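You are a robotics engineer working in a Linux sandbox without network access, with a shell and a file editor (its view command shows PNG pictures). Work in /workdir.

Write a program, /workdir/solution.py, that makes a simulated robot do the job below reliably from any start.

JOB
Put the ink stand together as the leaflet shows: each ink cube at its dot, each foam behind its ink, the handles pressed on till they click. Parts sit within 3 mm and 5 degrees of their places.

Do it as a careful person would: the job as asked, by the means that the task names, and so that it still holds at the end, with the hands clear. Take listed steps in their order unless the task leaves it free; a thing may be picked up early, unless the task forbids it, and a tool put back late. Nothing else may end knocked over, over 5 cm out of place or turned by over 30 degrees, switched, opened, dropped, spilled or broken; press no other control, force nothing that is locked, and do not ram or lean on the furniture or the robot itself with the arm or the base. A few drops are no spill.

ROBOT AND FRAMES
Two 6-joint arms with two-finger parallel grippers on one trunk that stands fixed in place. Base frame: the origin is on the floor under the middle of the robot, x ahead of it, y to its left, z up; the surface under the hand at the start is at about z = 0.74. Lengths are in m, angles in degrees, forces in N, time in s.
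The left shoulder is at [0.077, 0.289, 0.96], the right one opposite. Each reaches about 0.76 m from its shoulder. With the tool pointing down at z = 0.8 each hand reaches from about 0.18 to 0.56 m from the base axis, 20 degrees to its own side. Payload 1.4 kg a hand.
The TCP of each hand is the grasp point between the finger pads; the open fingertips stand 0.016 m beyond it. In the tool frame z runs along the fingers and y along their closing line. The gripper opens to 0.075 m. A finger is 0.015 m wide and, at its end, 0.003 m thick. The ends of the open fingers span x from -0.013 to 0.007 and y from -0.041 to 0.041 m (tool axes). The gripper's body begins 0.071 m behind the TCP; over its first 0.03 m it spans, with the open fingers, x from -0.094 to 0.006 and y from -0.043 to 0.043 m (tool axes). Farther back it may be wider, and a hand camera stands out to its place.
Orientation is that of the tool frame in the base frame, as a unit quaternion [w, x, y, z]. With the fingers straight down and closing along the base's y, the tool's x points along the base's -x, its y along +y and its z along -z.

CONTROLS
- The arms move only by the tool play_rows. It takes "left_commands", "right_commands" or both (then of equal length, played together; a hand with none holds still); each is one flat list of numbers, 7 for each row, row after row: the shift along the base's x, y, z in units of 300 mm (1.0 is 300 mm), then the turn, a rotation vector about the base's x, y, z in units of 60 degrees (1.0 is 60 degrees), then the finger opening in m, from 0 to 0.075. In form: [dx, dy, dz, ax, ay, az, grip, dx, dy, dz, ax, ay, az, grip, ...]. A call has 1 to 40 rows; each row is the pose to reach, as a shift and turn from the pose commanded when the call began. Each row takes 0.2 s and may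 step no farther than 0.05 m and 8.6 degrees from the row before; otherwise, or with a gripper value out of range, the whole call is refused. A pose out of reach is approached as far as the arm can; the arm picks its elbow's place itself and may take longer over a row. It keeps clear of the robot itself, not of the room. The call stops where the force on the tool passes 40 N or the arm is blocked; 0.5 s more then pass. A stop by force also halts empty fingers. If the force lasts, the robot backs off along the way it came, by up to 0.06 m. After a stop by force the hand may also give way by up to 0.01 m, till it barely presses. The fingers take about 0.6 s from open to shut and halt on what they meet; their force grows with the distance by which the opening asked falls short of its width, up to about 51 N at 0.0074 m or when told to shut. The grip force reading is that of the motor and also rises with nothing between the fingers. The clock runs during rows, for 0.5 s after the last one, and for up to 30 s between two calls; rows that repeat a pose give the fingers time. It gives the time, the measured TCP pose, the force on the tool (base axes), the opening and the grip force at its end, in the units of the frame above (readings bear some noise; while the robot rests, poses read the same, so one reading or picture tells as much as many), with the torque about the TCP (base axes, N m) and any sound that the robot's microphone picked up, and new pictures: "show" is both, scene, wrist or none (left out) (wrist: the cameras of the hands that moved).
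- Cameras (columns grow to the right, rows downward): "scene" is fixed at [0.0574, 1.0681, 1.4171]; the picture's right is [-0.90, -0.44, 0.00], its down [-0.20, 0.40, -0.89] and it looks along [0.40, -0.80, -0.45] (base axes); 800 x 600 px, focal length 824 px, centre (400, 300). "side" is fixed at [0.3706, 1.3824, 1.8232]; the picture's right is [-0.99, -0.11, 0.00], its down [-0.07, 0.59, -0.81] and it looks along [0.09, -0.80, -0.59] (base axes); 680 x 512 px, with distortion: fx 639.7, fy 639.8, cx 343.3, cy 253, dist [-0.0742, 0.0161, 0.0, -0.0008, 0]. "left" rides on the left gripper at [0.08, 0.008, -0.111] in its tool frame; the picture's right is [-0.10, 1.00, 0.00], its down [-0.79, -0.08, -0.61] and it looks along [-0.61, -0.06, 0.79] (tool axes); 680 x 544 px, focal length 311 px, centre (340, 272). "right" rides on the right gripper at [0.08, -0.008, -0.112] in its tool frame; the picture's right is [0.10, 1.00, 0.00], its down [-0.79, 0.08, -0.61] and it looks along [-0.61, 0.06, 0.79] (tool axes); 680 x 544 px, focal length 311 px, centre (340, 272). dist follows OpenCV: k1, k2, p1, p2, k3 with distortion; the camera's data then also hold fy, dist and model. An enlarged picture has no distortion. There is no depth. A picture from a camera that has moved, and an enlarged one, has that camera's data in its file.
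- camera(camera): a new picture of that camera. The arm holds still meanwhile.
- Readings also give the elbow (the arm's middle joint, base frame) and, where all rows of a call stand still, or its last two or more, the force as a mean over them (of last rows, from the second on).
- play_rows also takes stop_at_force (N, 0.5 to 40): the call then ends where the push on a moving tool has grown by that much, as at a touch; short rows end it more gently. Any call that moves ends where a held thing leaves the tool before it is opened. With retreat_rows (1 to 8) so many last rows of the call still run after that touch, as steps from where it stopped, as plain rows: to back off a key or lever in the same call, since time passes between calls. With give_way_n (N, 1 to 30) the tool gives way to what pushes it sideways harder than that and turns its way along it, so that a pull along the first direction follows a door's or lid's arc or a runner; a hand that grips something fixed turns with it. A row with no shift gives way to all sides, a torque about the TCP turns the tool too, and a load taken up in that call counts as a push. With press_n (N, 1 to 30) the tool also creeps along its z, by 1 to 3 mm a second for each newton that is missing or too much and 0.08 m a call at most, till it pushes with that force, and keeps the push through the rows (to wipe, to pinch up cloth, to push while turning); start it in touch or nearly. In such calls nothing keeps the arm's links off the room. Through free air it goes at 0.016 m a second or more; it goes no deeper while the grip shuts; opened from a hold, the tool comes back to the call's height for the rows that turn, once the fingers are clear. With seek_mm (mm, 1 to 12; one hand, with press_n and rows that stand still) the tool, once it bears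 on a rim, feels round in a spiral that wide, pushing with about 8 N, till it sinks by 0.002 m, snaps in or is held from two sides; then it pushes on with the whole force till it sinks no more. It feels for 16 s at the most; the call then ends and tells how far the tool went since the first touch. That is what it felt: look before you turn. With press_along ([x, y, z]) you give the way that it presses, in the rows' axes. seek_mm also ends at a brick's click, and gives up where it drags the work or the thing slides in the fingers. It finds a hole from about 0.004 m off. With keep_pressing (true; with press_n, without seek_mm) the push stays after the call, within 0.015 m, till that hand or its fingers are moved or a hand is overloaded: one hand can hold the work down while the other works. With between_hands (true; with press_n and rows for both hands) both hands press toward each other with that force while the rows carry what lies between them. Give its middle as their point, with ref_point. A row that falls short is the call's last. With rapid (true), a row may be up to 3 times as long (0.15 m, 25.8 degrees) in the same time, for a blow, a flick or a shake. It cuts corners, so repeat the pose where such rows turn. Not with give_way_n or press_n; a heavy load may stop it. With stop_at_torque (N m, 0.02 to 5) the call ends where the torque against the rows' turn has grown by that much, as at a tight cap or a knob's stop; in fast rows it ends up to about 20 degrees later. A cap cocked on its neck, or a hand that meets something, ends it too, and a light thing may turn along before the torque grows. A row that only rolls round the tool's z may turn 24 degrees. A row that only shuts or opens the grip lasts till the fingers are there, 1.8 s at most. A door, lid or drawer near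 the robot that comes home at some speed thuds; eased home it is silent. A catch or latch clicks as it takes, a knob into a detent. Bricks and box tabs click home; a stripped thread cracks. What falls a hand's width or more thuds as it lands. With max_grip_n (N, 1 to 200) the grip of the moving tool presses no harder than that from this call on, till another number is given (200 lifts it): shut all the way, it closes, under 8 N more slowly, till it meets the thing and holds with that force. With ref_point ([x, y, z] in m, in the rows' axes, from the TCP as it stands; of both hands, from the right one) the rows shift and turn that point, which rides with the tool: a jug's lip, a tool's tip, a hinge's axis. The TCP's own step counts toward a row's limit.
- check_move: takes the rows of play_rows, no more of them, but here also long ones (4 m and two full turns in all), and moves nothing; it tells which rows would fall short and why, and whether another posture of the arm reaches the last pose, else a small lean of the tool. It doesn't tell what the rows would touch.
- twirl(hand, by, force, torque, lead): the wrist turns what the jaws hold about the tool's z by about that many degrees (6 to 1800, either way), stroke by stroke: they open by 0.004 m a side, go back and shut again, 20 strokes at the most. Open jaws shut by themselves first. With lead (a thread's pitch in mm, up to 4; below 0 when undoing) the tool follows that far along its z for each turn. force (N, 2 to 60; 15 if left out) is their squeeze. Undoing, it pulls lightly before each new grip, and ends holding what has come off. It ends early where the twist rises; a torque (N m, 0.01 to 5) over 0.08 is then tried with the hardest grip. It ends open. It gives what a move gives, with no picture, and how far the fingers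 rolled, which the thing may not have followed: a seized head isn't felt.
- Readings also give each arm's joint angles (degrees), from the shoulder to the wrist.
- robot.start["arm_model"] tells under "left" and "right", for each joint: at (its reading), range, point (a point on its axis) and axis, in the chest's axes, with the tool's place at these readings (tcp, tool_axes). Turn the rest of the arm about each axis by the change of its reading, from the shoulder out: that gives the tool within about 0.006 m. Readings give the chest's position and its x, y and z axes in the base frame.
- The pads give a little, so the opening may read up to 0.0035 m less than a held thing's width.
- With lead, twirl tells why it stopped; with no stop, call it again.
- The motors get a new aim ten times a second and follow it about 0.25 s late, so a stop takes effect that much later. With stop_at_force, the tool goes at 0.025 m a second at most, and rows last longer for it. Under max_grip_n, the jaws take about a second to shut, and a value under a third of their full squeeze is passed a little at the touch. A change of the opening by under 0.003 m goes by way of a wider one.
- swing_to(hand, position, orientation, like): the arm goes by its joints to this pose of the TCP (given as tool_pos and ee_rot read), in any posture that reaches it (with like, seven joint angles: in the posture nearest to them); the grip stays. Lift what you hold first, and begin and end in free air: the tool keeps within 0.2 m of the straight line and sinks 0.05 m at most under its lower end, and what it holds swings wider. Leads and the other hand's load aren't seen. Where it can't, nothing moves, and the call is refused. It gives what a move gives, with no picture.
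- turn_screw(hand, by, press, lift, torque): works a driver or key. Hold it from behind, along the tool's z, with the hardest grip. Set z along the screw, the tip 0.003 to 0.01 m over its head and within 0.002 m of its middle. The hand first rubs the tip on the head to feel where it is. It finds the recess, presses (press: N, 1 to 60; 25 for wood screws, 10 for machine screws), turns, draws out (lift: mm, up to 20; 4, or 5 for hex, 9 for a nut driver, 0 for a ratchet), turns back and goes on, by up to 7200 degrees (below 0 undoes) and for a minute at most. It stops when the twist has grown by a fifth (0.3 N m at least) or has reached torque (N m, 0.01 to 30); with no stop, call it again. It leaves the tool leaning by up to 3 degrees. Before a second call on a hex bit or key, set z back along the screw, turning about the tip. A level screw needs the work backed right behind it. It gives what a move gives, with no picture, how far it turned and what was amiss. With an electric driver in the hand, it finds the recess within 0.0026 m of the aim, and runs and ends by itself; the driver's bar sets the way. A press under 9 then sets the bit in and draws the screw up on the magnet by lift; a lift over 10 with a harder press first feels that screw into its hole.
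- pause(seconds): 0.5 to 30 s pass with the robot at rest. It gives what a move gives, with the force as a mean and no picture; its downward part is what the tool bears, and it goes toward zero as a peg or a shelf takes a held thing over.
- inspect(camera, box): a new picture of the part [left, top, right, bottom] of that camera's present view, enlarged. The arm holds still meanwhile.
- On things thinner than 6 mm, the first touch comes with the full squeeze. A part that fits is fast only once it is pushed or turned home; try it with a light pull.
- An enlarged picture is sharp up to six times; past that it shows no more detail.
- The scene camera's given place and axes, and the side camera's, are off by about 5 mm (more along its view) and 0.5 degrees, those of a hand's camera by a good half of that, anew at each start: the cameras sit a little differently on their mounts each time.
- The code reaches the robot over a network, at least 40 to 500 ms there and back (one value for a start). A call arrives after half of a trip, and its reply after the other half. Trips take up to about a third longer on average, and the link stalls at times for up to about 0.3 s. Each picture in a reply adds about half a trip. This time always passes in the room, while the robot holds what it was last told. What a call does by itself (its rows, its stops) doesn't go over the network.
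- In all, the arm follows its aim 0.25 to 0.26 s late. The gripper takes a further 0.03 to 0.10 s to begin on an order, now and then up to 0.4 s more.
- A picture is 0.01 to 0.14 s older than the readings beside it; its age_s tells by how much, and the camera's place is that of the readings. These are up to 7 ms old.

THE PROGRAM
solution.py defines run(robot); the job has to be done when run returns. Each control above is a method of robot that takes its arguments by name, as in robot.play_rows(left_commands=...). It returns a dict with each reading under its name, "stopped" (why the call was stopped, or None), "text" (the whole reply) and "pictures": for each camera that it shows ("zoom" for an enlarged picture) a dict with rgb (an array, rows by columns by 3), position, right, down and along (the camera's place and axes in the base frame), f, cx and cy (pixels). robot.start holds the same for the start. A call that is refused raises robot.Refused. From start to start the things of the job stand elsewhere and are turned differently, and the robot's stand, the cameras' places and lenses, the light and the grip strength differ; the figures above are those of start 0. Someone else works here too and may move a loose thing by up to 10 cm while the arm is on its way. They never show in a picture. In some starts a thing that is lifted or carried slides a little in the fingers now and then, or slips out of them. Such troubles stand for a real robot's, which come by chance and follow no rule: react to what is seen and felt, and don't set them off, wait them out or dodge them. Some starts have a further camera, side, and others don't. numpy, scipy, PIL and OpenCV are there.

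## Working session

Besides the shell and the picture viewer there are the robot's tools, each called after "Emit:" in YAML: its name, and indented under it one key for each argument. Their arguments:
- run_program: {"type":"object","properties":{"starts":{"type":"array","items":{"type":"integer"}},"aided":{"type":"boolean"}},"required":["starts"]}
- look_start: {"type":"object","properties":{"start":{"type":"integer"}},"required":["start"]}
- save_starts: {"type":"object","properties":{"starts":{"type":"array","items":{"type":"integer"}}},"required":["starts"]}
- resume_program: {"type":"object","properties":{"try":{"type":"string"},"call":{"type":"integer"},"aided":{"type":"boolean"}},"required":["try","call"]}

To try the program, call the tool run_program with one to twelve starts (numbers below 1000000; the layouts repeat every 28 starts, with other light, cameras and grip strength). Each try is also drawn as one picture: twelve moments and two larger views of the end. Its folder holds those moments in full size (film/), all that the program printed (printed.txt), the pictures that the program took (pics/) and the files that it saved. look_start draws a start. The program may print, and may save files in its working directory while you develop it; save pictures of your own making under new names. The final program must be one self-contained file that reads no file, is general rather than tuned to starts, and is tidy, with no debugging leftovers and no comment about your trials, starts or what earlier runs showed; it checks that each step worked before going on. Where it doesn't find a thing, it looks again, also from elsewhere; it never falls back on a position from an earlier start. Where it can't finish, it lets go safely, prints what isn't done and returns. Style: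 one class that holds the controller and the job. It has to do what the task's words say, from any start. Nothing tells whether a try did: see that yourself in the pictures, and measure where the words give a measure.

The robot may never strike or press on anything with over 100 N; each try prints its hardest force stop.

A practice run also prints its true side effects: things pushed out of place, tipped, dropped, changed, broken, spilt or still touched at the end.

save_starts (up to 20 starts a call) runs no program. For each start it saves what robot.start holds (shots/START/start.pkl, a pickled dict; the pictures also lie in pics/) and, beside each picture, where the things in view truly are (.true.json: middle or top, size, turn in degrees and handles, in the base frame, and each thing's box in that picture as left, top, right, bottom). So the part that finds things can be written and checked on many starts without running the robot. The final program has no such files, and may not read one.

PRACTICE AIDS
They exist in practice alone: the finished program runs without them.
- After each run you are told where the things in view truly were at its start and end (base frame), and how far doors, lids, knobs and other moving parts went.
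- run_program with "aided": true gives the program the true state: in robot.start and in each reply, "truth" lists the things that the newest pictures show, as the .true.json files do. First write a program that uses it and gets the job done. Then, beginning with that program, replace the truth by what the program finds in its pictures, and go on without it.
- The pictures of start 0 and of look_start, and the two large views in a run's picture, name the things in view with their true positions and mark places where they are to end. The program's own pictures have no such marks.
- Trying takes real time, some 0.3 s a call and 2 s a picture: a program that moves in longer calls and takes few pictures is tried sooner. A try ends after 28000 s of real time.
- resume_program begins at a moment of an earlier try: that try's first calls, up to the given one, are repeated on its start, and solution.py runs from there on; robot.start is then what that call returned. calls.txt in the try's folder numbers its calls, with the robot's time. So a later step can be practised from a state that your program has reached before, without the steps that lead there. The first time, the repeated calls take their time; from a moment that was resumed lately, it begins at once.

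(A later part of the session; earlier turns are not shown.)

```bash
cd /workdir/dev; cat geo.py fit.py
```

```text
import itertools
import re
from contextlib import suppress
from types import SimpleNamespace as Record

import cv2
import numpy as np
from scipy.optimize import least_squares
from scipy.spatial import ConvexHull
from scipy.spatial.transform import Rotation

MM = 0.001
X, Y, Z = np.eye(3)


# ---------------------------------------------------------------- poses (4 x 4)

def frame(position=(0, 0, 0), yaw=0.0, pitch=0.0, roll=0.0):
    pose = np.eye(4)
    pose[:3, :3] = Rotation.from_euler("ZYX", [yaw, pitch, roll], degrees=True).as_matrix()
    pose[:3, 3] = position
    return pose


def inv(pose):
    out = np.eye(4)
    out[:3, :3] = pose[:3, :3].T
    out[:3, 3] = -pose[:3, :3].T @ pose[:3, 3]
    return out


def apply(pose, points):
    return np.asarray(points) @ pose[:3, :3].T + pose[:3, 3]


def shifted(pose, shift):
    out = pose.copy()
    out[:3, 3] += shift
    return out


def step_pose(step):
    """Pose from a shift and a rotation vector."""
    pose = np.eye(4)
    pose[:3, :3] = Rotation.from_rotvec(step[3:]).as_matrix()
    pose[:3, 3] = step[:3]
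    return pose


def pose_step(pose):
    return np.r_[pose[:3, 3], Rotation.from_matrix(pose[:3, :3]).as_rotvec()]


def gap(start, end):
    """Shift and rotation vector from one pose to another, in the outer frame's axes."""
    turn = Rotation.from_matrix(end[:3, :3] @ start[:3, :3].T).as_rotvec()
    return np.r_[end[:3, 3] - start[:3, 3], turn]


def moved(pose, step):
    """The pose after a shift and a turn about its own origin, in the outer frame's axes."""
    out = shifted(pose, step[:3])
    out[:3, :3] = Rotation.from_rotvec(step[3:]).as_matrix() @ pose[:3, :3]
    return out


def yaw_of(pose):
    return np.degrees(np.arctan2(pose[1, 0], pose[0, 0]))


def tilt_of(pose):
    return np.degrees(np.arccos(np.clip(pose[2, 2], -1, 1)))


def unit(vectors):
    return vectors / (np.linalg.norm(vectors, axis=-1, keepdims=True) + 1e-12)


def spread(shift_mm, turn_deg):
    """Standard deviations of a pose, from millimetres and degrees."""
    return np.r_[np.broadcast_to(shift_mm, 3) * MM, np.radians(np.broadcast_to(turn_deg, 3))]


# ---------------------------------------------------------------- shapes (given in mm)
# A shape has edge samples, samples of its turned sides, and convex solids.
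# Edge row: point, tangent, normals of both faces, rounding radius, length, tone.
# Side row: radius, height, radial and upward normal, length, tone.
# Tone: +1 where the shape is darker than what is seen beside it, -1 lighter, 0 either.

def edge_rows(points, tangents, first, second, radius, length, tone):
    rows = np.zeros((len(points), 15))
    rows[:, 0:3], rows[:, 3:6] = np.asarray(points) * MM, tangents
    rows[:, 6:9], rows[:, 9:12] = first, second
    rows[:, 12:] = radius * MM, length * MM, tone
    return rows


def line(start, end, first, second, radius=0.0, tone=0, pitch=3.0):
    start, end = np.array(start, float), np.array(end, float)
    length = np.linalg.norm(end - start)
    count = max(2, round(length / pitch))
    part = (np.arange(count)[:, None] + 0.5) / count
    return edge_rows(start + part * (end - start), unit(end - start), first, second,
                     radius, length / count, tone)


def circle(centre, radius, first, second, tone=0, pitch=2.5):
    """A level circle; the faces' normals are given as (radial, upward)."""
    count = round(2 * np.pi * radius / pitch)
    angle = 2 * np.pi * np.arange(count) / count
    out = np.c_[np.cos(angle), np.sin(angle), np.zeros(count)]
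    return edge_rows(np.array(centre) + radius * out, np.cross(Z, out), first[0] * out + first[1] * Z,
                     second[0] * out + second[1] * Z, 0, pitch / 2, tone)


def solid(points):
    points = np.array(points, float) * MM
    planes = np.unique(ConvexHull(points).equations.round(9), axis=0)
    return Record(points=points, planes=planes)


def shape(edges=(), sides=(), solids=()):
    return Record(edges=np.vstack([np.zeros((0, 15)), *edges]),
                  sides=np.vstack([np.zeros((0, 6)), *sides]), solids=list(solids))


def joined(*shapes):
    return shape([s.edges for s in shapes], [s.sides for s in shapes],
                 [piece for s in shapes for piece in s.solids])


def block(centre, size, radius=0.0, tone=0, pitch=3.0):
    centre, half, axes = np.array(centre, float), np.array(size) / 2, np.eye(3)
    edges = []
    for along, (a, b) in enumerate([(1, 2), (0, 2), (0, 1)]):
        for sign_a, sign_b in itertools.product((-1, 1), repeat=2):
            first, second = sign_a * axes[a], sign_b * axes[b]
            middle = centre + (first + second) * (half - radius)
            reach = axes[along] * (half - radius - 0.5)
            edges.append(line(middle - reach, middle + reach, first, second, radius, tone, pitch))
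    corners = centre + np.array(list(itertools.product((-1, 1), repeat=3))) * half
    return shape(edges, solids=[solid(corners)])


def square_rim(centre, half_x, half_y):
    """The mouth of a rectangular hole in a level face."""
    edges = []
    for out, along, half, reach in ((X, Y, half_x, half_y), (Y, X, half_y, half_x)):
        for sign in (-1, 1):
            middle = np.array(centre) + sign * half * out
            edges.append(line(middle - (reach - 0.7) * along, middle + (reach - 0.7) * along,
                              Z, -sign * out, tone=-1, pitch=2.0))
    return shape(edges)


def turned(profile, pieces, sharp=(), tone=0):
    """A body of revolution from (radius, height) points; pieces are its convex runs."""
    profile = np.array(profile, float)
    run = np.diff(profile, axis=0)
    normals = np.vstack([(0, -1), unit(run)[:, ::-1] * (1, -1), (0, 1)])
    edges, sides = [], []
    for i, (radius, height) in enumerate(profile):
        below, above = normals[i], normals[i + 1]
        if below[0] * above[1] - below[1] * above[0] > 0:
            ring = circle((0, 0, height), radius, below, above, tone)
            ring[:, 12] = 0 if i in sharp else 0.01 * MM
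            edges.append(ring)
    for start, way, normal in zip(profile, run, normals[1:]):
        length = np.linalg.norm(way)
        count = max(1, round(length / 2.0))
        for part in (np.arange(count) + 0.5) / count:
            sides.append([*(start + part * way) * MM, *normal, length / count * MM, tone])
    angle = np.linspace(0, 2 * np.pi, 12, endpoint=False)
    solids = [solid([(r * np.cos(a), r * np.sin(a), h) for r, h in profile[first:last + 1] for a in angle])
              for first, last in pieces]
    return shape(edges, sides, solids)


def outline(form, eye):
    """Points, tangents, outward ways, lengths and tones of the lines that show from eye."""
    e = form.edges
    sight = unit(eye - e[:, :3])
    first, second = (np.sum(e[:, k:k + 3] * sight, 1) > 0.02 for k in (6, 9))
    bulge = e[:, 6:9] + e[:, 9:12]
    out = unit(np.cross(e[:, 3:6], sight))
    crease = first & second
    # Across a crease, "outward" is the way to the steeper of the two faces.
    steep = np.where(np.abs(e[:, 8:9]) < np.abs(e[:, 11:12]), e[:, 6:9], e[:, 9:12])
    out *= np.sign(np.sum(out * np.where(crease[:, None], steep, bulge), 1, keepdims=True) + 1e-9)
    keep = (first ^ second) | (crease & (e[:, 12] == 0))
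    tone = np.where(crease & (e[:, 14] > 0), 0, e[:, 14])
    parts = [np.c_[e[:, :3] + e[:, 12:13] * out, e[:, 3:6], out, e[:, 13], tone][keep]]
    radius, height, radial, upward, length, tone = form.sides.T
    cosine = (radial * radius - upward * (eye[2] - height)) / (radial * np.hypot(*eye[:2]) + 1e-12)
    for sign in (-1, 1):
        angle = np.arctan2(eye[1], eye[0]) + sign * np.arccos(np.clip(cosine, -1, 1))
        c, s = np.cos(angle), np.sin(angle)
        parts.append(np.c_[radius * c, radius * s, height, -upward * c, -upward * s, radial,
                           radial * c, radial * s, upward, length, tone][np.abs(cosine) < 0.9])
    return np.vstack(parts)


def hidden(points, eye, planes, margin):
    """Which points lie behind or in a convex solid grown by margin, as seen from eye."""
    at_eye = planes[:, :3] @ eye + planes[:, 3] - margin
    slope = (points - eye) @ planes[:, :3].T
    with np.errstate(divide="ignore", invalid="ignore"):
        cross = -at_eye / slope
    enter = np.where(slope < 0, cross, 0).max(1)
    leave = np.where(slope > 0, cross, 1).min(1)
    return np.maximum(enter, 0) < np.minimum(leave, 1)


# ---------------------------------------------------------------- pictures

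def project(view, camera, points):
    local = apply(inv(camera), points)
    return local[..., :2] / np.maximum(local[..., 2:], 1e-3) * view.f + view.centre


def ray_hit(view, camera, pixels, height):
    """Where the rays through these pixels meet a level plane."""
    pixels = np.atleast_2d(pixels)
    rays = np.c_[(pixels - view.centre) / view.f, np.ones(len(pixels))] @ camera[:3, :3].T
    return camera[:3, 3] + rays * ((height - camera[2, 3]) / np.minimum(rays[:, 2], -1e-3))[:, None]


def make_view(picture):
    camera = np.eye(4)
    axes = np.array([picture["right"], picture["down"], picture["along"]], float).T
    camera[:3, :3] = Rotation.from_matrix(axes).as_matrix()
    camera[:3, 3] = picture["position"]
    rgb = np.ascontiguousarray(picture["rgb"])
    return Record(rgb=rgb, smooth=cv2.GaussianBlur(rgb.astype(np.float32), (0, 0), 0.8), told=camera,
                  f=float(picture["f"]), centre=np.array([picture["cx"], picture["cy"]]) - 0.5, maps={})


def sample(image, pixels):
    """Bilinear values of an image at an array (n, m, 2) of pixels."""
    pixels = pixels.astype(np.float32)
    chunks = [cv2.remap(image, pixels[i:i + 30000, :, 0], pixels[i:i + 30000, :, 1], cv2.INTER_LINEAR,
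                        borderMode=cv2.BORDER_REPLICATE) for i in range(0, len(pixels), 30000)]
    return np.concatenate(chunks)


def visible_lines(camera, bodies, others):
    """The unhidden outline samples of bodies, in the outer frame, each with its body's index."""
    rows = []
    for index, body in enumerate(bodies):
        part = outline(body.shape, apply(inv(body.pose), camera[:3, 3]))
        turn = body.pose[:3, :3].T
        rows.append(np.c_[apply(body.pose, part[:, :3]), part[:, 3:6] @ turn, part[:, 6:9] @ turn,
                          part[:, 9:], np.full(len(part), index)])
    rows = np.vstack(rows)
    rows = rows[apply(inv(camera), rows[:, :3])[:, 2] > 0.03]
    lifted = rows[:, :3] + 0.7 * MM * unit(camera[:3, 3] - rows[:, :3])
    seen = np.ones(len(rows), bool)
    for index, body in enumerate([*bodies, *others]):
        back = inv(body.pose)
        points, eye = apply(back, lifted), apply(back, camera[:3, 3])
        own = rows[:, 11] == index
        for piece in body.shape.solids:
            if own.any():
                seen[own] &= ~hidden(points[own], eye, piece.planes, -0.9 * MM)
            test = seen & ~own
            seen[test] &= ~hidden(points[test], eye, piece.planes, body.blind)
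    return rows[seen]


def image_lines(view, camera, rows, border=4):
    """The samples that fall in a view, with their pixels and image directions."""
    pixel = project(view, camera, rows[:, :3])
    along = project(view, camera, rows[:, :3] + rows[:, 3:6] * rows[:, 9:10]) - pixel
    length = np.linalg.norm(along, axis=1)
    normal = unit(along)[:, ::-1] * (1, -1)
    outward = project(view, camera, rows[:, :3] + 0.1 * MM * rows[:, 6:9]) - pixel
    normal *= np.sign(np.sum(normal * outward, 1, keepdims=True) + 1e-12)
    size = np.array(view.rgb.shape[1::-1])
    keep = np.all((pixel > border) & (pixel < size - 1 - border), 1) & (length > 0.3)
    return rows[keep], pixel[keep], normal[keep], length[keep]


def edge_offsets(view, pixel, normal, length, tone, reach):
    """The three strongest edges within reach pixels along each normal: offsets and strengths."""
    steps = np.arange(-reach - 2, reach + 3)
    across = pixel[:, None] + steps[None, :, None] * normal[:, None]
    along = (normal[:, ::-1] * (1, -1) * np.clip(length / 3, 0.5, 4)[:, None])[:, None]
    profile = sum(sample(view.smooth, across + k * along) for k in (-1, -0.5, 0, 0.5, 1)) / 5
    slope = (profile[:, 2:] - profile[:, :-2]) / 2
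    power = np.linalg.norm(slope, axis=2)
    left, middle, right = power[:, :-2], power[:, 1:-1], power[:, 2:]
    strength = middle / (profile[:, 2:-2].mean(2) + 25)
    strength *= np.where(tone[:, None] * slope[:, 1:-1].sum(2) < 0, 0.25, 1)
    strength *= (middle > left) & (middle >= right)
    offset = steps[2:-2] + 0.5 * (left - right) / np.minimum(left - 2 * middle + right, -1e-6)
    best = np.argsort(-strength, axis=1)[:, :3]
    return np.take_along_axis(offset, best, 1), np.take_along_axis(strength, best, 1)
from geo import *


def edge_maps(view, blur):
    """For eight directions, how near each pixel lies to an edge that runs that way (0 to 1)."""
    if blur in view.maps:
        return view.maps[blur]
    smooth = cv2.GaussianBlur(view.smooth, (0, 0), 0.8)
    level = smooth.mean(2) + 25
    gx, gy = (cv2.Sobel(smooth, cv2.CV_32F, *order) / 8 for order in ((1, 0), (0, 1)))
    xx, xy, yy = (gx * gx).sum(2), (gx * gy).sum(2), (gy * gy).sum(2)
    maps = []
    for angle in np.arange(8) * np.pi / 8:
        c, s = float(np.cos(angle)), float(np.sin(angle))
        across = np.sqrt(np.maximum(c * c * xx + 2 * c * s * xy + s * s * yy, 0))
        along = np.sqrt(np.maximum(s * s * xx - 2 * c * s * xy + c * c * yy, 0))
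        power = np.maximum(across - 1.2 * along, 0) / level
        power = power ** 2 / (power ** 2 + 0.04 ** 2)
        if blur > 1:
            power = cv2.dilate(power, np.ones((2 * (blur // 2) + 1,) * 2))
        maps.append(cv2.GaussianBlur(power, (0, 0), 0.3 + blur / 2))
    view.maps[blur] = np.pad(np.array(maps), ((0, 0), (1, 1), (1, 1)))
    return view.maps[blur]


def edge_score(maps, pixel, normal):
    """Mean edge evidence of sets of samples; the last but one axis runs over a set."""
    way = np.round(np.arctan2(normal[..., 1], normal[..., 0]) * 8 / np.pi).astype(int) % 8
    column = np.clip(np.round(pixel[..., 0]).astype(int) + 1, 0, maps.shape[2] - 1)
    row = np.clip(np.round(pixel[..., 1]).astype(int) + 1, 0, maps.shape[1] - 1)
    return maps[way, row, column].mean(-1)


def thinned(length, count):
    """Indices of about count samples that lie evenly along the outline in the picture."""
    run = np.cumsum(np.minimum(length, 12))
    return np.unique(np.searchsorted(run, np.linspace(0, run[-1], count, endpoint=False)))


def rough_cameras(view, camera, rows, swing_deg, shift_mm, count):
    """The best few camera poses near this one that lay the outline on the picture's edges."""
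    rows, _, normal, length = image_lines(view, camera, rows)
    if len(rows) < 20:
        return []
    pick = thinned(length, 220)
    local, normal = apply(inv(camera), rows[pick, :3]), normal[pick]
    maps = edge_maps(view, 5)
    swing = np.radians(np.arange(-swing_deg, swing_deg + 0.1, 0.8))
    turns = np.array(list(itertools.product(swing, swing, np.radians([-3, 0, 3]))))
    matrices = Rotation.from_rotvec(turns).as_matrix().astype(np.float32)
    found = []
    for shift in itertools.product(np.array(shift_mm) * MM, repeat=3):
        seen = (local - shift).astype(np.float32) @ matrices
        score = edge_score(maps, seen[..., :2] / seen[..., 2:] * view.f + view.centre, normal)
        found.append((score.max(), camera @ step_pose(np.r_[shift, turns[score.argmax()]])))
    return [pose for _, pose in sorted(found, key=lambda item: -item[0])[:count]]


def fit(views, camera, bodies, others, loose, reaches):
    """Lay the outlines of bodies on the edges in pictures that were taken from one place.

    loose lists what may move: records with body (an index; None for the camera), axes (the frame
    of its motion), spread (of that motion) and step (the motion to begin with, and the result).
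    Bodies that ride go with the camera. Returns the camera and, by body, the pose, how much outline
    is in view (seen) and what share of it lies on an edge (support). firmness is the support
    across the direction in which a shift of the first loose item is least well refuted.
    """
    for item in loose:
        item.step = item.step.copy()
    prior = np.concatenate([item.spread for item in loose]) ** -2.0
    riding = np.array([body.rides for body in bodies])

    def placed():
        motion = {item.body: item.axes @ step_pose(item.step) @ inv(item.axes) for item in loose}
        carry = motion.get(None, np.eye(4))
        things = [at_pose(body, (carry if body.rides else np.eye(4)) @ motion.get(i, np.eye(4)) @ body.pose)
                  for i, body in enumerate([*bodies, *others])]
        return carry, things[:len(bodies)], things[len(bodies):]

    for reach in reaches:
        carry, now, blockers = placed()
        eye = carry @ camera
        lines = visible_lines(eye, now, blockers)
        slopes, offsets, strengths, scales, owners = [], [], [], [], []
        for view in views:
            rows, pixel, normal, length = image_lines(view, eye, lines)
            if not len(rows):
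                continue
            zoom = np.sqrt(view.f / 311)
            offset, strength = edge_offsets(view, pixel, normal, length, rows[:, 10], round(reach * zoom))
            local = apply(inv(eye), rows[:, :3])
            pull = np.c_[normal, -np.sum(normal * local[:, :2], 1) / local[:, 2]] * view.f / local[:, 2:]
            pull = pull @ eye[:3, :3].T
            owner, columns = rows[:, 11].astype(int), []
            for item in loose:
                if item.body is None:
                    axes, share = carry @ item.axes, -1.0 * ~riding[owner]
                else:
                    axes = (carry if riding[item.body] else np.eye(4)) @ shifted(
                        item.axes, item.axes[:3, :3] @ item.step[:3])
                    share = 1.0 * (owner == item.body)
                lever = np.cross(rows[:, :3] - axes[:3, 3], pull)
                columns.append(np.c_[pull @ axes[:3, :3], lever @ axes[:3, :3]] * share[:, None])
            slopes.append(np.hstack(columns) / zoom)
            offsets.append(offset / zoom)
            strengths.append(strength)
            scales.append(np.clip(length / 6, 0.2, 1))
            owners.append(owner)
        if not slopes:
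            return Record(camera=eye, poses=[b.pose for b in now], seen=np.zeros(len(bodies)), firmness=0,
                          support=np.zeros(len(bodies)), covariance=np.diag(1 / prior))
        slope, offset, strength, scale, owner = (
            np.concatenate(part) for part in (slopes, offsets, strengths, scales, owners))
        trust = strength ** 2 / (strength ** 2 + 0.04 ** 2) * (strength > 0.012)
        state = np.concatenate([item.step for item in loose])
        change = np.zeros(len(state))
        for width in np.array([0.6, 0.45, 0.33, 0.25, 0.25]) * reach:
            miss = offset - (slope @ change)[:, None]
            merit = trust * np.sqrt(strength) / (1 + (miss / width) ** 2)
            chosen = (np.arange(len(miss)), merit.argmax(1))
            weight = scale * trust[chosen] / (1 + (miss[chosen] / width) ** 2) ** 2 / max(0.7, width) ** 2
            normal_matrix = slope.T @ (slope * weight[:, None]) + np.diag(prior)
            change = np.linalg.solve(normal_matrix, slope.T @ (weight * offset[chosen]) - prior * state)
        for k, item in enumerate(loose):
            item.step += change[6 * k:6 * k + 6]
    miss = offset - (slope @ change)[:, None]
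    agrees = np.max(trust * (np.abs(miss) < 0.8), 1) > 0.2
    seen = np.bincount(owner, scale, len(bodies))
    carry, now, _ = placed()
    shown, due = (slope[:, :3].T * weight @ slope[:, :3] + np.eye(3) for weight in (agrees * scale, scale))
    return Record(camera=carry @ camera, poses=[body.pose for body in now], seen=seen,
                  firmness=np.linalg.eigvals(np.linalg.solve(due, shown)).real.min(),
                  support=np.bincount(owner, agrees * scale, len(bodies)) / np.maximum(seen, 1e-6),
                  covariance=np.linalg.inv(normal_matrix))


def may_move(body, axes, deviation, step=None):
    return Record(body=body, axes=axes, spread=deviation, step=np.zeros(6) if step is None else step)


def at_pose(item, pose):
    return Record(**{**vars(item), "pose": pose})


def rate_shifts(view, camera, item, others, shifts, blur, count=70):
    """The edge evidence for a body after each of some short shifts."""
    rows, _, normal, length = image_lines(view, camera, visible_lines(camera, [item], others))
    if length.sum() < 60:
        return np.zeros(len(shifts))
    pick = thinned(length, count)
    local = apply(inv(camera), rows[pick, :3]).astype(np.float32)
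    local = local + (shifts @ camera[:3, :3]).astype(np.float32)[:, None]
    pixel = local[..., :2] / np.maximum(local[..., 2:], 1e-3) * np.float32(view.f) + view.centre.astype(np.float32)
    return edge_score(edge_maps(view, blur), pixel, normal[pick])


def grid(first, second, reach, pitch):
    """Shifts that cover a square, spanned by two directions."""
    steps = np.arange(-reach, reach + pitch / 2, pitch)
    return np.array([a * first + b * second for a in steps for b in steps])


def likely_poses(view, camera, item, others, seeds, shifts, blur, count, samples=70):
    """The best few distinct poses of a body among the shifts of some seed poses."""
    rated = []
    for seed in seeds:
        score = rate_shifts(view, camera, at_pose(item, seed), others, shifts, blur, samples)
        rated.append((score.max(), shifted(seed, shifts[score.argmax()])))
    best = []
    for score, pose in sorted(rated, key=lambda entry: -entry[0]):
        steps = [gap(pose, other) for other in best]
        if score > 0.2 and all(np.linalg.norm(s[:3]) > 6 * MM or np.linalg.norm(s[3:]) > 0.35 for s in steps):
            best.append(pose)
        if len(best) == count:
            break
    return best


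def fit_body(views, camera, item, others, deviation, reaches=(5, 3, 2)):
    """Lay one body on the edges in pictures whose camera is known."""
    axes = frame(item.pose[:3, 3])
    result = fit(views, camera, [item], others, [may_move(0, axes, deviation)], reaches)
    return Record(pose=result.poses[0], support=result.support[0], seen=result.seen[0], firmness=result.firmness,
                  merit=merit_of(result.support[0], result.seen[0]))


def pull_in(views, camera, item, others, deviation):
    """Lay a body on the edges from a rough guess, again and again as long as it fits better."""
    best, wide = fit_body(views, camera, item, others, deviation), item.pose
    while best.support > 0.15:
        again = fit_body(views, camera, at_pose(item, wide), others, deviation, (8, 5, 3, 2))
        if again.merit < best.merit + 2:
            break
        best, wide = again, again.pose
    return best


def merit_of(support, seen):
    """The evidence for a pose: outline that shows counts for it, outline that is missing against it."""
    return seen * (support - 0.45)


def colour_at(view, camera, points, others):
    """The median colour at those of some points that are in view; None if too few are."""
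    pixel = project(view, camera, points)
    keep = np.all((pixel > 1) & (pixel < np.array(view.rgb.shape[1::-1]) - 2), 1)
    for item in others:
        back = inv(item.pose)
        for piece in item.shape.solids:
            keep &= ~hidden(apply(back, points), apply(back, camera[:3, 3]), piece.planes, item.blind)
    if keep.sum() < 3:
        return None
    return np.median(sample(view.smooth, pixel[None, keep])[0], axis=0)


def hue_of(colour):
    red, green, blue = colour
    return np.degrees(np.arctan2(np.sqrt(3) * (green - blue), 2 * red - green - blue)) % 360


def is_inky(colour):
    """Whether a colour lies between green and blue, unlike the wood and the table."""
    return colour is not None and (colour[1:].max() - colour[0]) / (colour.max() + 10) > 0.17
```

```bash
cd /workdir/dev; cat model.py
```

```text
from fit import *


# ---------------------------------------------------------------- the kit, as the leaflet shows it (mm)

TABLE = 0.74
BOARD_TOP = TABLE + 9 * MM
BASE_TOP = BOARD_TOP + 22 * MM
ROW = (-60, 0, 60)
SIDES = (-102, 102)
POCKET_X, POCKET_DEPTH, DOT_X, SLOT_X = -32, 10, -60, 35
TENON, SHOULDER, BAR_HEIGHT, WELL_DEPTH, FOAM_HEIGHT = 12, 57, 12, 5, 15
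# Where the board's holders and rests carry the tall and the long parts.
HOMES = {"upright": [(-2, 200, -20), (-2, 280, -20)], "bar": [(113, 232, -12)]}


def foam_shape(scale=1.0):
    radius, half = 15.85 * scale, FOAM_HEIGHT / 2
    return turned([(radius, half * (1 - scale)), (radius, half * (1 + scale))], [(0, 1)], sharp=(0, 1))


def handle_shape(foot=0):
    profile = [(15, 0), (15, 9), (13.5, 11), (5.6, 11.01), (5.6, 16), (7, 19), (6.1, 21.6),
               (10.2, 37.2), (10.2, 56.3), (7.5, 63)]
    pad = shape([circle((0, 0, foot + 2.5), 15, (1, 0), (1, 0))])
    return joined(turned(np.array(profile) + (0, foot), [(0, 2), (3, 6), (6, 9)]), pad)


# The base and the board have their origin in the top of the base's middle, the parts in their foot.
# A dauber is a handle that has clicked on its foam.
SHAPES = {
    "table": shape(solids=block((0, 0, -50), (2000, 2000, 100)).solids),
    "plinth": shape(solids=block((0, 0, 50), (330, 1000, 100)).solids),
    "base": joined(
        block((0, 0, -11), (140, 240, 22), tone=1, pitch=5),
        *[square_rim((POCKET_X, y, 0), 16.8, 16.8) for y in ROW],
        *[square_rim((SLOT_X, y, 0), 15.5, 6.5) for y in SIDES],
        shape([circle((DOT_X, y, 0.1), 7.1, (0, 1), (0, 1), pitch=2) for y in ROW])),
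    "board": block((73, 0, -26.5), (310, 720, 9), radius=1.5, pitch=12),
    "stops": joined(
        *[block((x, y, -15), (70, 32, 14)) for x, y, _ in HOMES["upright"]],
        *[block((113, 232 + y, -17), (70, 8, 10)) for y in (-70, 70)],
        *[shape(solids=block((x, 0, -17), (8.5, 80, 10)).solids) for x in (-76.2, 76.2)],
        *[shape(solids=block((0, y, -17), (70, 8.5, 10)).solids) for y in (-126.2, 126.2)]),
    "cube": joined(
        block((0, 0, 6.5), (32, 32, 13), 2.0), block((0, 0, 17.5), (32, 32, 9), 2.0),
        shape([circle((0, 0, 22.1), radius, (0, 1), (0, 1), pitch=2) for radius in (5.9, 9.1)])),
    "upright": joined(
        block((0, 0, 34.5), (50, 12, 45), 0.9),
        block((0, 0, 6.5), (30, 12, 13), 0.9), block((0, 0, 62.5), (30, 12, 13), 0.9),
        shape([line((side * x, -5, 34.5 + end * z), (side * x, 5, 34.5 + end * z), side * X, end * Z, pitch=2)
               for x, z in ((24.7, 22.2), (14.7, 34.2)) for side in (-1, 1) for end in (-1, 1)])),
    "bar": joined(
        block((0, 0, 6), (54, 240, BAR_HEIGHT), tone=1, pitch=4),
        *[square_rim((0, y, BAR_HEIGHT), 15.5, 6.6) for y in SIDES],
        shape([circle((0, y, BAR_HEIGHT), 17.2, (0, 1), (-1, 0), tone=-1) for y in ROW])),
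    "foam": foam_shape(),
    "handle": handle_shape(),
    "dauber": joined(foam_shape(), handle_shape(FOAM_HEIGHT)),
}


def rings(*circles, centre=(0, 0, 0)):
    """Points on level circles, each given by its radius and its height."""
    angle = np.arange(16) * np.pi / 8
    return np.vstack([np.c_[r * np.cos(angle), r * np.sin(angle), h + 0 * angle] + centre for r, h in circles]) * MM


def grip(width, height, yaw=0, offset=0, cost=0):
    """A place for the finger pads on a part; they close along the y of its pose."""
    return Record(width=width, pose=frame(yaw=yaw) @ frame((offset * MM, 0, height * MM)),
                  cost=cost + (offset / 60) ** 2)


def resting(kind, turn):
    """The pose of a part that is turned so and lies on a floor, with its middle over the origin."""
    points = apply(turn, np.vstack([piece.points for piece in SHAPES[kind].solids]))
    return shifted(turn, -np.r_[(points.min(0) + points.max(0))[:2] / 2, points[:, 2].min()])


def part_facts(kind, height, turns, grips, squeeze, skin, tipped=(), flips=False, feet=(0,), rocks=0):
    """What there is to know about a kind of part.

    turns: in how many yaws it looks the same; flips: whether it does upside down too;
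    squeeze: the grip force (N); skin: circles on which its colour shows;
    tipped: pitch and roll of the ways in which it can lie; feet: the y of what must find its seat;
    rocks: the tilt from which it surely falls back on the face that it lay on.
    """
    alike = [frame(yaw=360 * k / turns) for k in range(turns)]
    alike += [frame(height * MM * Z, roll=180) @ turn for turn in alike if flips]
    rests = [resting(kind, frame(pitch=pitch, roll=roll)) for pitch, roll in [(0, 0), *tipped]]
    return Record(middle=height / 2 * MM * Z, turns=turns, alike=alike, grips=grips, squeeze=squeeze,
                  skin=rings(*skin), rests=rests, feet=np.outer(feet, Y) * MM, rocks=rocks)


ROUND = 24
# In the order of the leaflet's steps.
PARTS = {
    "cube": part_facts("cube", 22, 4, [grip(32, 14.5), grip(32, 7.5, cost=1)], 25, [(12, 22), (16.5, 17.5)], [(90, 0), (180, 0)],
                       rocks=24),
    "upright": part_facts("upright", 69, 2, [grip(12, 45), grip(12, 45, 0, 14, cost=2), grip(12, 45, 0, -14, cost=2), grip(50, 45, 90, cost=3)], 40, [(6, 35), (6, 45)],
                          [(0, 90), (90, 0)], flips=True),
    "bar": part_facts("bar", 12, 2, [grip(54, 0, 90, y) for y in range(-60, 61, 20)], 40, [(24, 12)], feet=SIDES),
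    "foam": part_facts("foam", 15, ROUND, [grip(32, 12)], 6, [(11, 15), (16, 7.5)], [(90, 0)], flips=True,
                       rocks=35),
    "dauber": part_facts("dauber", 78, ROUND, [grip(20, 59)], 40, [(16, 11), (11, 0)], [(95.7, 0)], rocks=8),
    "handle": part_facts("handle", 63, ROUND, [grip(20, 44)], 40, [(10.2, 47)], [(95.8, 0)], rocks=12),
}
COUNTS = {"bar": 1, "upright": 2, "cube": 3, "foam": 3, "handle": 3}
INKED = ("cube", "foam", "dauber")


def yaws_for(kind, way, step):
    """Turns about the vertical, so many degrees apart, for a part that stands or lies in some way."""
    return np.arange(0, 360 // PARTS[kind].turns if abs(way[2, 2]) > 0.999 else 360, step)


def middle_of(part):
    return apply(part.pose, PARTS[part.kind].middle)


def lowest_of(part):
    return min(piece.low[2] for piece in placed_solids([part]))


def unspun(item, pose):
    """A new pose for a thing; a round one keeps its turn about its own axis."""
    if item.kind in PARTS and PARTS[item.kind].turns == ROUND:
        return pose @ frame(yaw=yaw_of(inv(pose) @ item.pose))
    return pose


def swivelled(part, **angles):
    """The pose of a part after a turn about its middle, in the outer frame's axes."""
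    return frame(middle_of(part), **angles) @ frame(-middle_of(part)) @ part.pose


def seat_on(on, position, sink):
    """A place for a part's foot on another thing, so many mm under the mouth that leads to it."""
    return Record(on=on, offset=frame((np.array(position) - sink * Z) * MM), sink=sink)


def place_of(seat):
    return seat.on.pose @ seat.offset


# ---------------------------------------------------------------- the hand

OPEN = 0.075
PAD = np.array([-1, 0, 10]) * MM


def fingertips(tool, width=0):
    return apply(tool, np.array([(x, side * width / 2, 16) for x in (-4, 6.5) for side in (-1, 1)]) * MM)


def placing(part, seat, grasp):
    """The tool pose that puts a part in a seat; on the table, it may rock the last of a turn by itself."""
    pose = place_of(seat)
    tool, rocks = pose @ inv(grasp), 0 if seat is part.seat else PARTS[part.kind].rocks
    lean = np.degrees(np.arctan2(-tool[2, 0], -tool[2, 2]))
    short = np.clip(lean - np.clip(lean, -30, 35), -rocks, rocks)
    if short:
        tool = tool @ frame(pitch=short)
        tool[2, 3] += lowest_of(at_pose(part, pose)) - lowest_of(at_pose(part, tool @ grasp))
    return tool


def depth_of(part, tool):
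    """How far below the top of a part the fingertips reach, in mm."""
    return (max(piece.high[2] for piece in placed_solids([part])) - fingertips(tool)[:, 2].min()) / MM


def finger_shape(side):
    """One finger in the tool's axes, with its inner face at y = 0."""
    def at(*points):
        return np.array(points, float) * (1, side, 1)

    tip = at(*[(x, y, 16.3) for x in (-4, 6.5) for y in (0, 3)])
    knee = at(*[(x, y, -7) for x in (-24, 6.5) for y in (0, 7.3)])
    root = at(*[(x, y, z) for x, z in ((-60, -48), (6.5, -48), (6.5, -71), (-94, -71)) for y in (0, 24)])
    outer = [at((6.5, 3.53, 13), (6.5, 6.75, -5)), at((6.5, 7.88, -11), (6.5, 19.26, -38))]
    inner = [at((-6.32, 0, 12), (-15.22, 0, 2)), at((-18.11, 0, -2), (-31.39, 0, -24))]
    edges = [line(*ends, X, side * Y, tone=1, pitch=2) for ends in outer]
    edges += [line(*ends, -side * Y, unit(Z - X), tone=1, pitch=2) for ends in inner]
    edges += [line(*at((6.5, 0.7, 16), (6.5, 2.5, 16)), X, Z, tone=1, pitch=0.6)]
    return shape(edges, solids=[solid(np.vstack([tip, knee])), solid(np.vstack([knee, root]))])


FINGERS = {side: finger_shape(side) for side in (-1, 1)}
PALM = shape(solids=block((-44, 0, -130), (104, 100, 146)).solids)
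HAND_CAMERA = shape(solids=block((61, 0, -120), (106, 50, 44)).solids)


def body(kind, pose, blind=0.5 * MM):
    """A thing in the room; it hides what lies behind it, and blind farther round."""
    return Record(kind=kind, shape=SHAPES[kind], pose=pose, blind=blind, rides=False)


def gripper(tool, opening):
    """The two fingers and the palm."""
    fingers = [Record(shape=FINGERS[side], pose=tool @ frame(side * opening / 2 * Y), blind=2.0 * MM, rides=True)
               for side in (-1, 1)]
    return [*fingers, Record(shape=PALM, pose=tool, blind=2.0 * MM, rides=True)]


def placed_solids(bodies):
    """The convex solids of bodies in the outer frame: corners, planes and a bounding box each."""
    out = []
    for item in bodies:
        for piece in item.shape.solids:
            points, normals = apply(item.pose, piece.points), piece.planes[:, :3] @ item.pose[:3, :3].T
            out.append(Record(points=points, normals=normals, low=points.min(0), high=points.max(0),
                              levels=piece.planes[:, 3] - normals @ item.pose[:3, 3]))
    return out


def clearance(firsts, seconds, enough=0.03):
    """A lower bound of the distance between two sets of placed solids, up to enough."""
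    least = enough
    if not seconds:
        return least
    low, high = np.array([b.low for b in seconds]), np.array([b.high for b in seconds])
    for a in firsts:
        boxes = np.maximum(low - a.high, a.low - high).max(1)
        for index in np.flatnonzero(boxes < least):
            b = seconds[index]
            least = min(least, max(boxes[index], (b.points @ a.normals.T + a.levels).min(0).max(),
                                   (a.points @ b.normals.T + b.levels).min(0).max()))
    return least


# ---------------------------------------------------------------- arms

def arm_geometry(model, chest):
    """Lengths, joint zeros and ranges of an arm, from the robot's own model of it."""
    used = [0, 1, 3, 4, 5, 6]
    point, axis = np.array(model["point"])[used] + chest, unit(np.array(model["axis"])[used])
    tool = frame(np.array(model["tcp"]) + chest)
    tool[:3, :3] = Rotation.from_matrix(np.array(model["tool_axes"]).T).as_matrix()
    wrist = point[5] + axis[5] * np.dot(point[4] - point[5], axis[5])
    upper, fore, link = np.linalg.norm(np.diff([*point[1:4], wrist], axis=0), axis=1)
    arm = Record(foot=np.r_[point[0, :2], point[1, 2]], offset=np.linalg.norm((point[1] - point[0])[:2]),
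                 upper=upper, fore=fore, link=link, wrist=apply(inv(tool), wrist), zero=np.zeros(6),
                 sign=np.ones(6), limits=np.array(model["range"], float)[used])
    arm.sign = np.sign(np.sum(posture(arm, tool).jacobian[3:].T * axis, 1))
    arm.zero = np.array(model["at"])[used] - posture(arm, tool).joints
    arm.limits[2, 0] = arm.zero[2] + LEAST_BEND
    return arm


LEAST_BEND = 24.0
STIFFNESS = np.array([80, 80, 110, 60, 10, 10])


def posture(arm, tool):
    """Joint angles for a tool pose, their least distance from a limit, and the Jacobian."""
    wrist, along = apply(tool, arm.wrist), tool[:3, 2]
    out = unit((wrist - arm.foot) * (1, 1, 0))
    side = np.array([-out[1], out[0], 0])
    link = unit(along - np.dot(along, side) * side)
    shoulder, knuckle = arm.foot + arm.offset * out, wrist - arm.link * link
    span = knuckle - shoulder
    cosine = (span @ span - arm.upper ** 2 - arm.fore ** 2) / (2 * arm.upper * arm.fore)
    bend = np.arccos(np.clip(cosine, -1, 1))
    rise = np.arctan2(span @ out, span[2]) - np.arctan2(arm.fore * np.sin(bend),
                                                        arm.upper + arm.fore * np.cos(bend))
    elbow = shoulder + arm.upper * (np.sin(rise) * out + np.cos(rise) * Z)
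    hinge = np.dot(link, out) * Z - link[2] * out
    angles = [-np.arctan2(out[1], out[0]), rise, bend, np.arctan2(link @ out, link[2]) % (2 * np.pi) - rise - bend,
              np.arcsin(np.clip(along @ side, -1, 1)), np.arctan2(-tool[:3, 1] @ hinge, -tool[:3, 0] @ hinge)]
    joints = np.degrees(angles) * arm.sign + arm.zero
    margin = np.minimum(joints - arm.limits[:, 0], arm.limits[:, 1] - joints).min() - 100 * max(cosine - 1, 0)
    axes = np.array([-Z, side, side, side, hinge, -along]) * arm.sign[:, None]
    levers = tool[:3, 3] - np.array([arm.foot, shoulder, elbow, knuckle, wrist, wrist])
    return Record(joints=joints, margin=margin, side=side, jacobian=np.c_[np.cross(axes, levers), axes].T)


def tool_at(arm, joints):
    turn, rise, bend, nod, tilt, roll = (joints - arm.zero) * arm.sign
    return (frame(arm.foot, -turn) @ frame(arm.offset * X, 0, rise) @ frame(arm.upper * Z, 0, bend)
            @ frame(arm.fore * Z, 0, nod) @ frame(arm.link * Z, 0, 0, -tilt) @ frame(yaw=-roll) @ frame(-arm.wrist))


def within_reach(arm, tool, margin=8.0):
    """The pose, leaning as much farther outward as the arm needs to reach it with a margin."""
    outward = np.r_[0, 0, 0, -posture(arm, tool).side]
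    options = [moved(tool, outward * np.radians(lean)) for lean in range(0, 50, 2)]
    return max(options, key=lambda pose: min(posture(arm, pose).margin, margin))


def eased(between, pace):
    """Poses between(0 < part <= 1) that start and end gently, at most pace m apart."""
    marks = [between(part) for part in np.linspace(0, 1, 9)]
    steps = np.array([gap(a, b) for a, b in zip(marks, marks[1:])])
    longest = max(np.linalg.norm(steps[:, :3], axis=1).max(), 0.27 * np.linalg.norm(steps[:, 3:], axis=1).max())
    count = int(np.ceil(1.5 * 8 * longest / pace + 1e-6))
    parts = np.arange(1, count + 1) / count
    return [between(part) for part in parts ** 2 * (3 - 2 * parts)]


def straight(start, end, pace=0.03):
    step = gap(start, end)
    return eased(lambda part: moved(start, part * step), pace)


def swung(arm, start, end, pace=0.034):
    first, last = posture(arm, start).joints, posture(arm, end).joints
    return eased(lambda part: tool_at(arm, first + part * (last - first)), pace)[:-1] + [end]


def distance(first, second):
    """How far apart two poses are, counting a turn as the way of a point 0.15 m off."""
    step = gap(first, second)
    return np.linalg.norm(np.r_[step[:3], 0.15 * step[3:]])


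def error_terms(arm, tool):
    """How each likely cause of error puts the tool off its reading, by one standard deviation.

    The causes are the joints' zeros, their sag, the seat of the hand and the seat of the arm.
    """
    jacobian = posture(arm, tool).jacobian
    hand = np.kron(np.eye(2), tool[:3, :3])
    seat = np.eye(6)
    seat[:3, 3:] = np.cross(np.eye(3), tool[:3, 3] - arm.foot).T
    return np.hstack([jacobian * np.radians(2), jacobian * jacobian[2] * np.radians(2),
                      hand * spread(6, 2.5), seat * spread((15, 15, 6), 1.2)])


def yielding(arm, tool, point):
    """How the tool gives way while a point on it is pushed up by a unit length."""
    jacobian, lever = posture(arm, tool).jacobian, tool[:3, :3] @ point
    step = jacobian @ (jacobian.T @ np.r_[Z, np.cross(lever, Z)] / STIFFNESS)
    return step / (step[:3] + np.cross(step[3:], lever))[2]


def pointing(position, yaw=0.0, lean=0.0):
    """A tool pose with the fingers down, leaning by so many degrees toward the yaw's direction."""
    return frame(position, yaw, 180 - lean)
```

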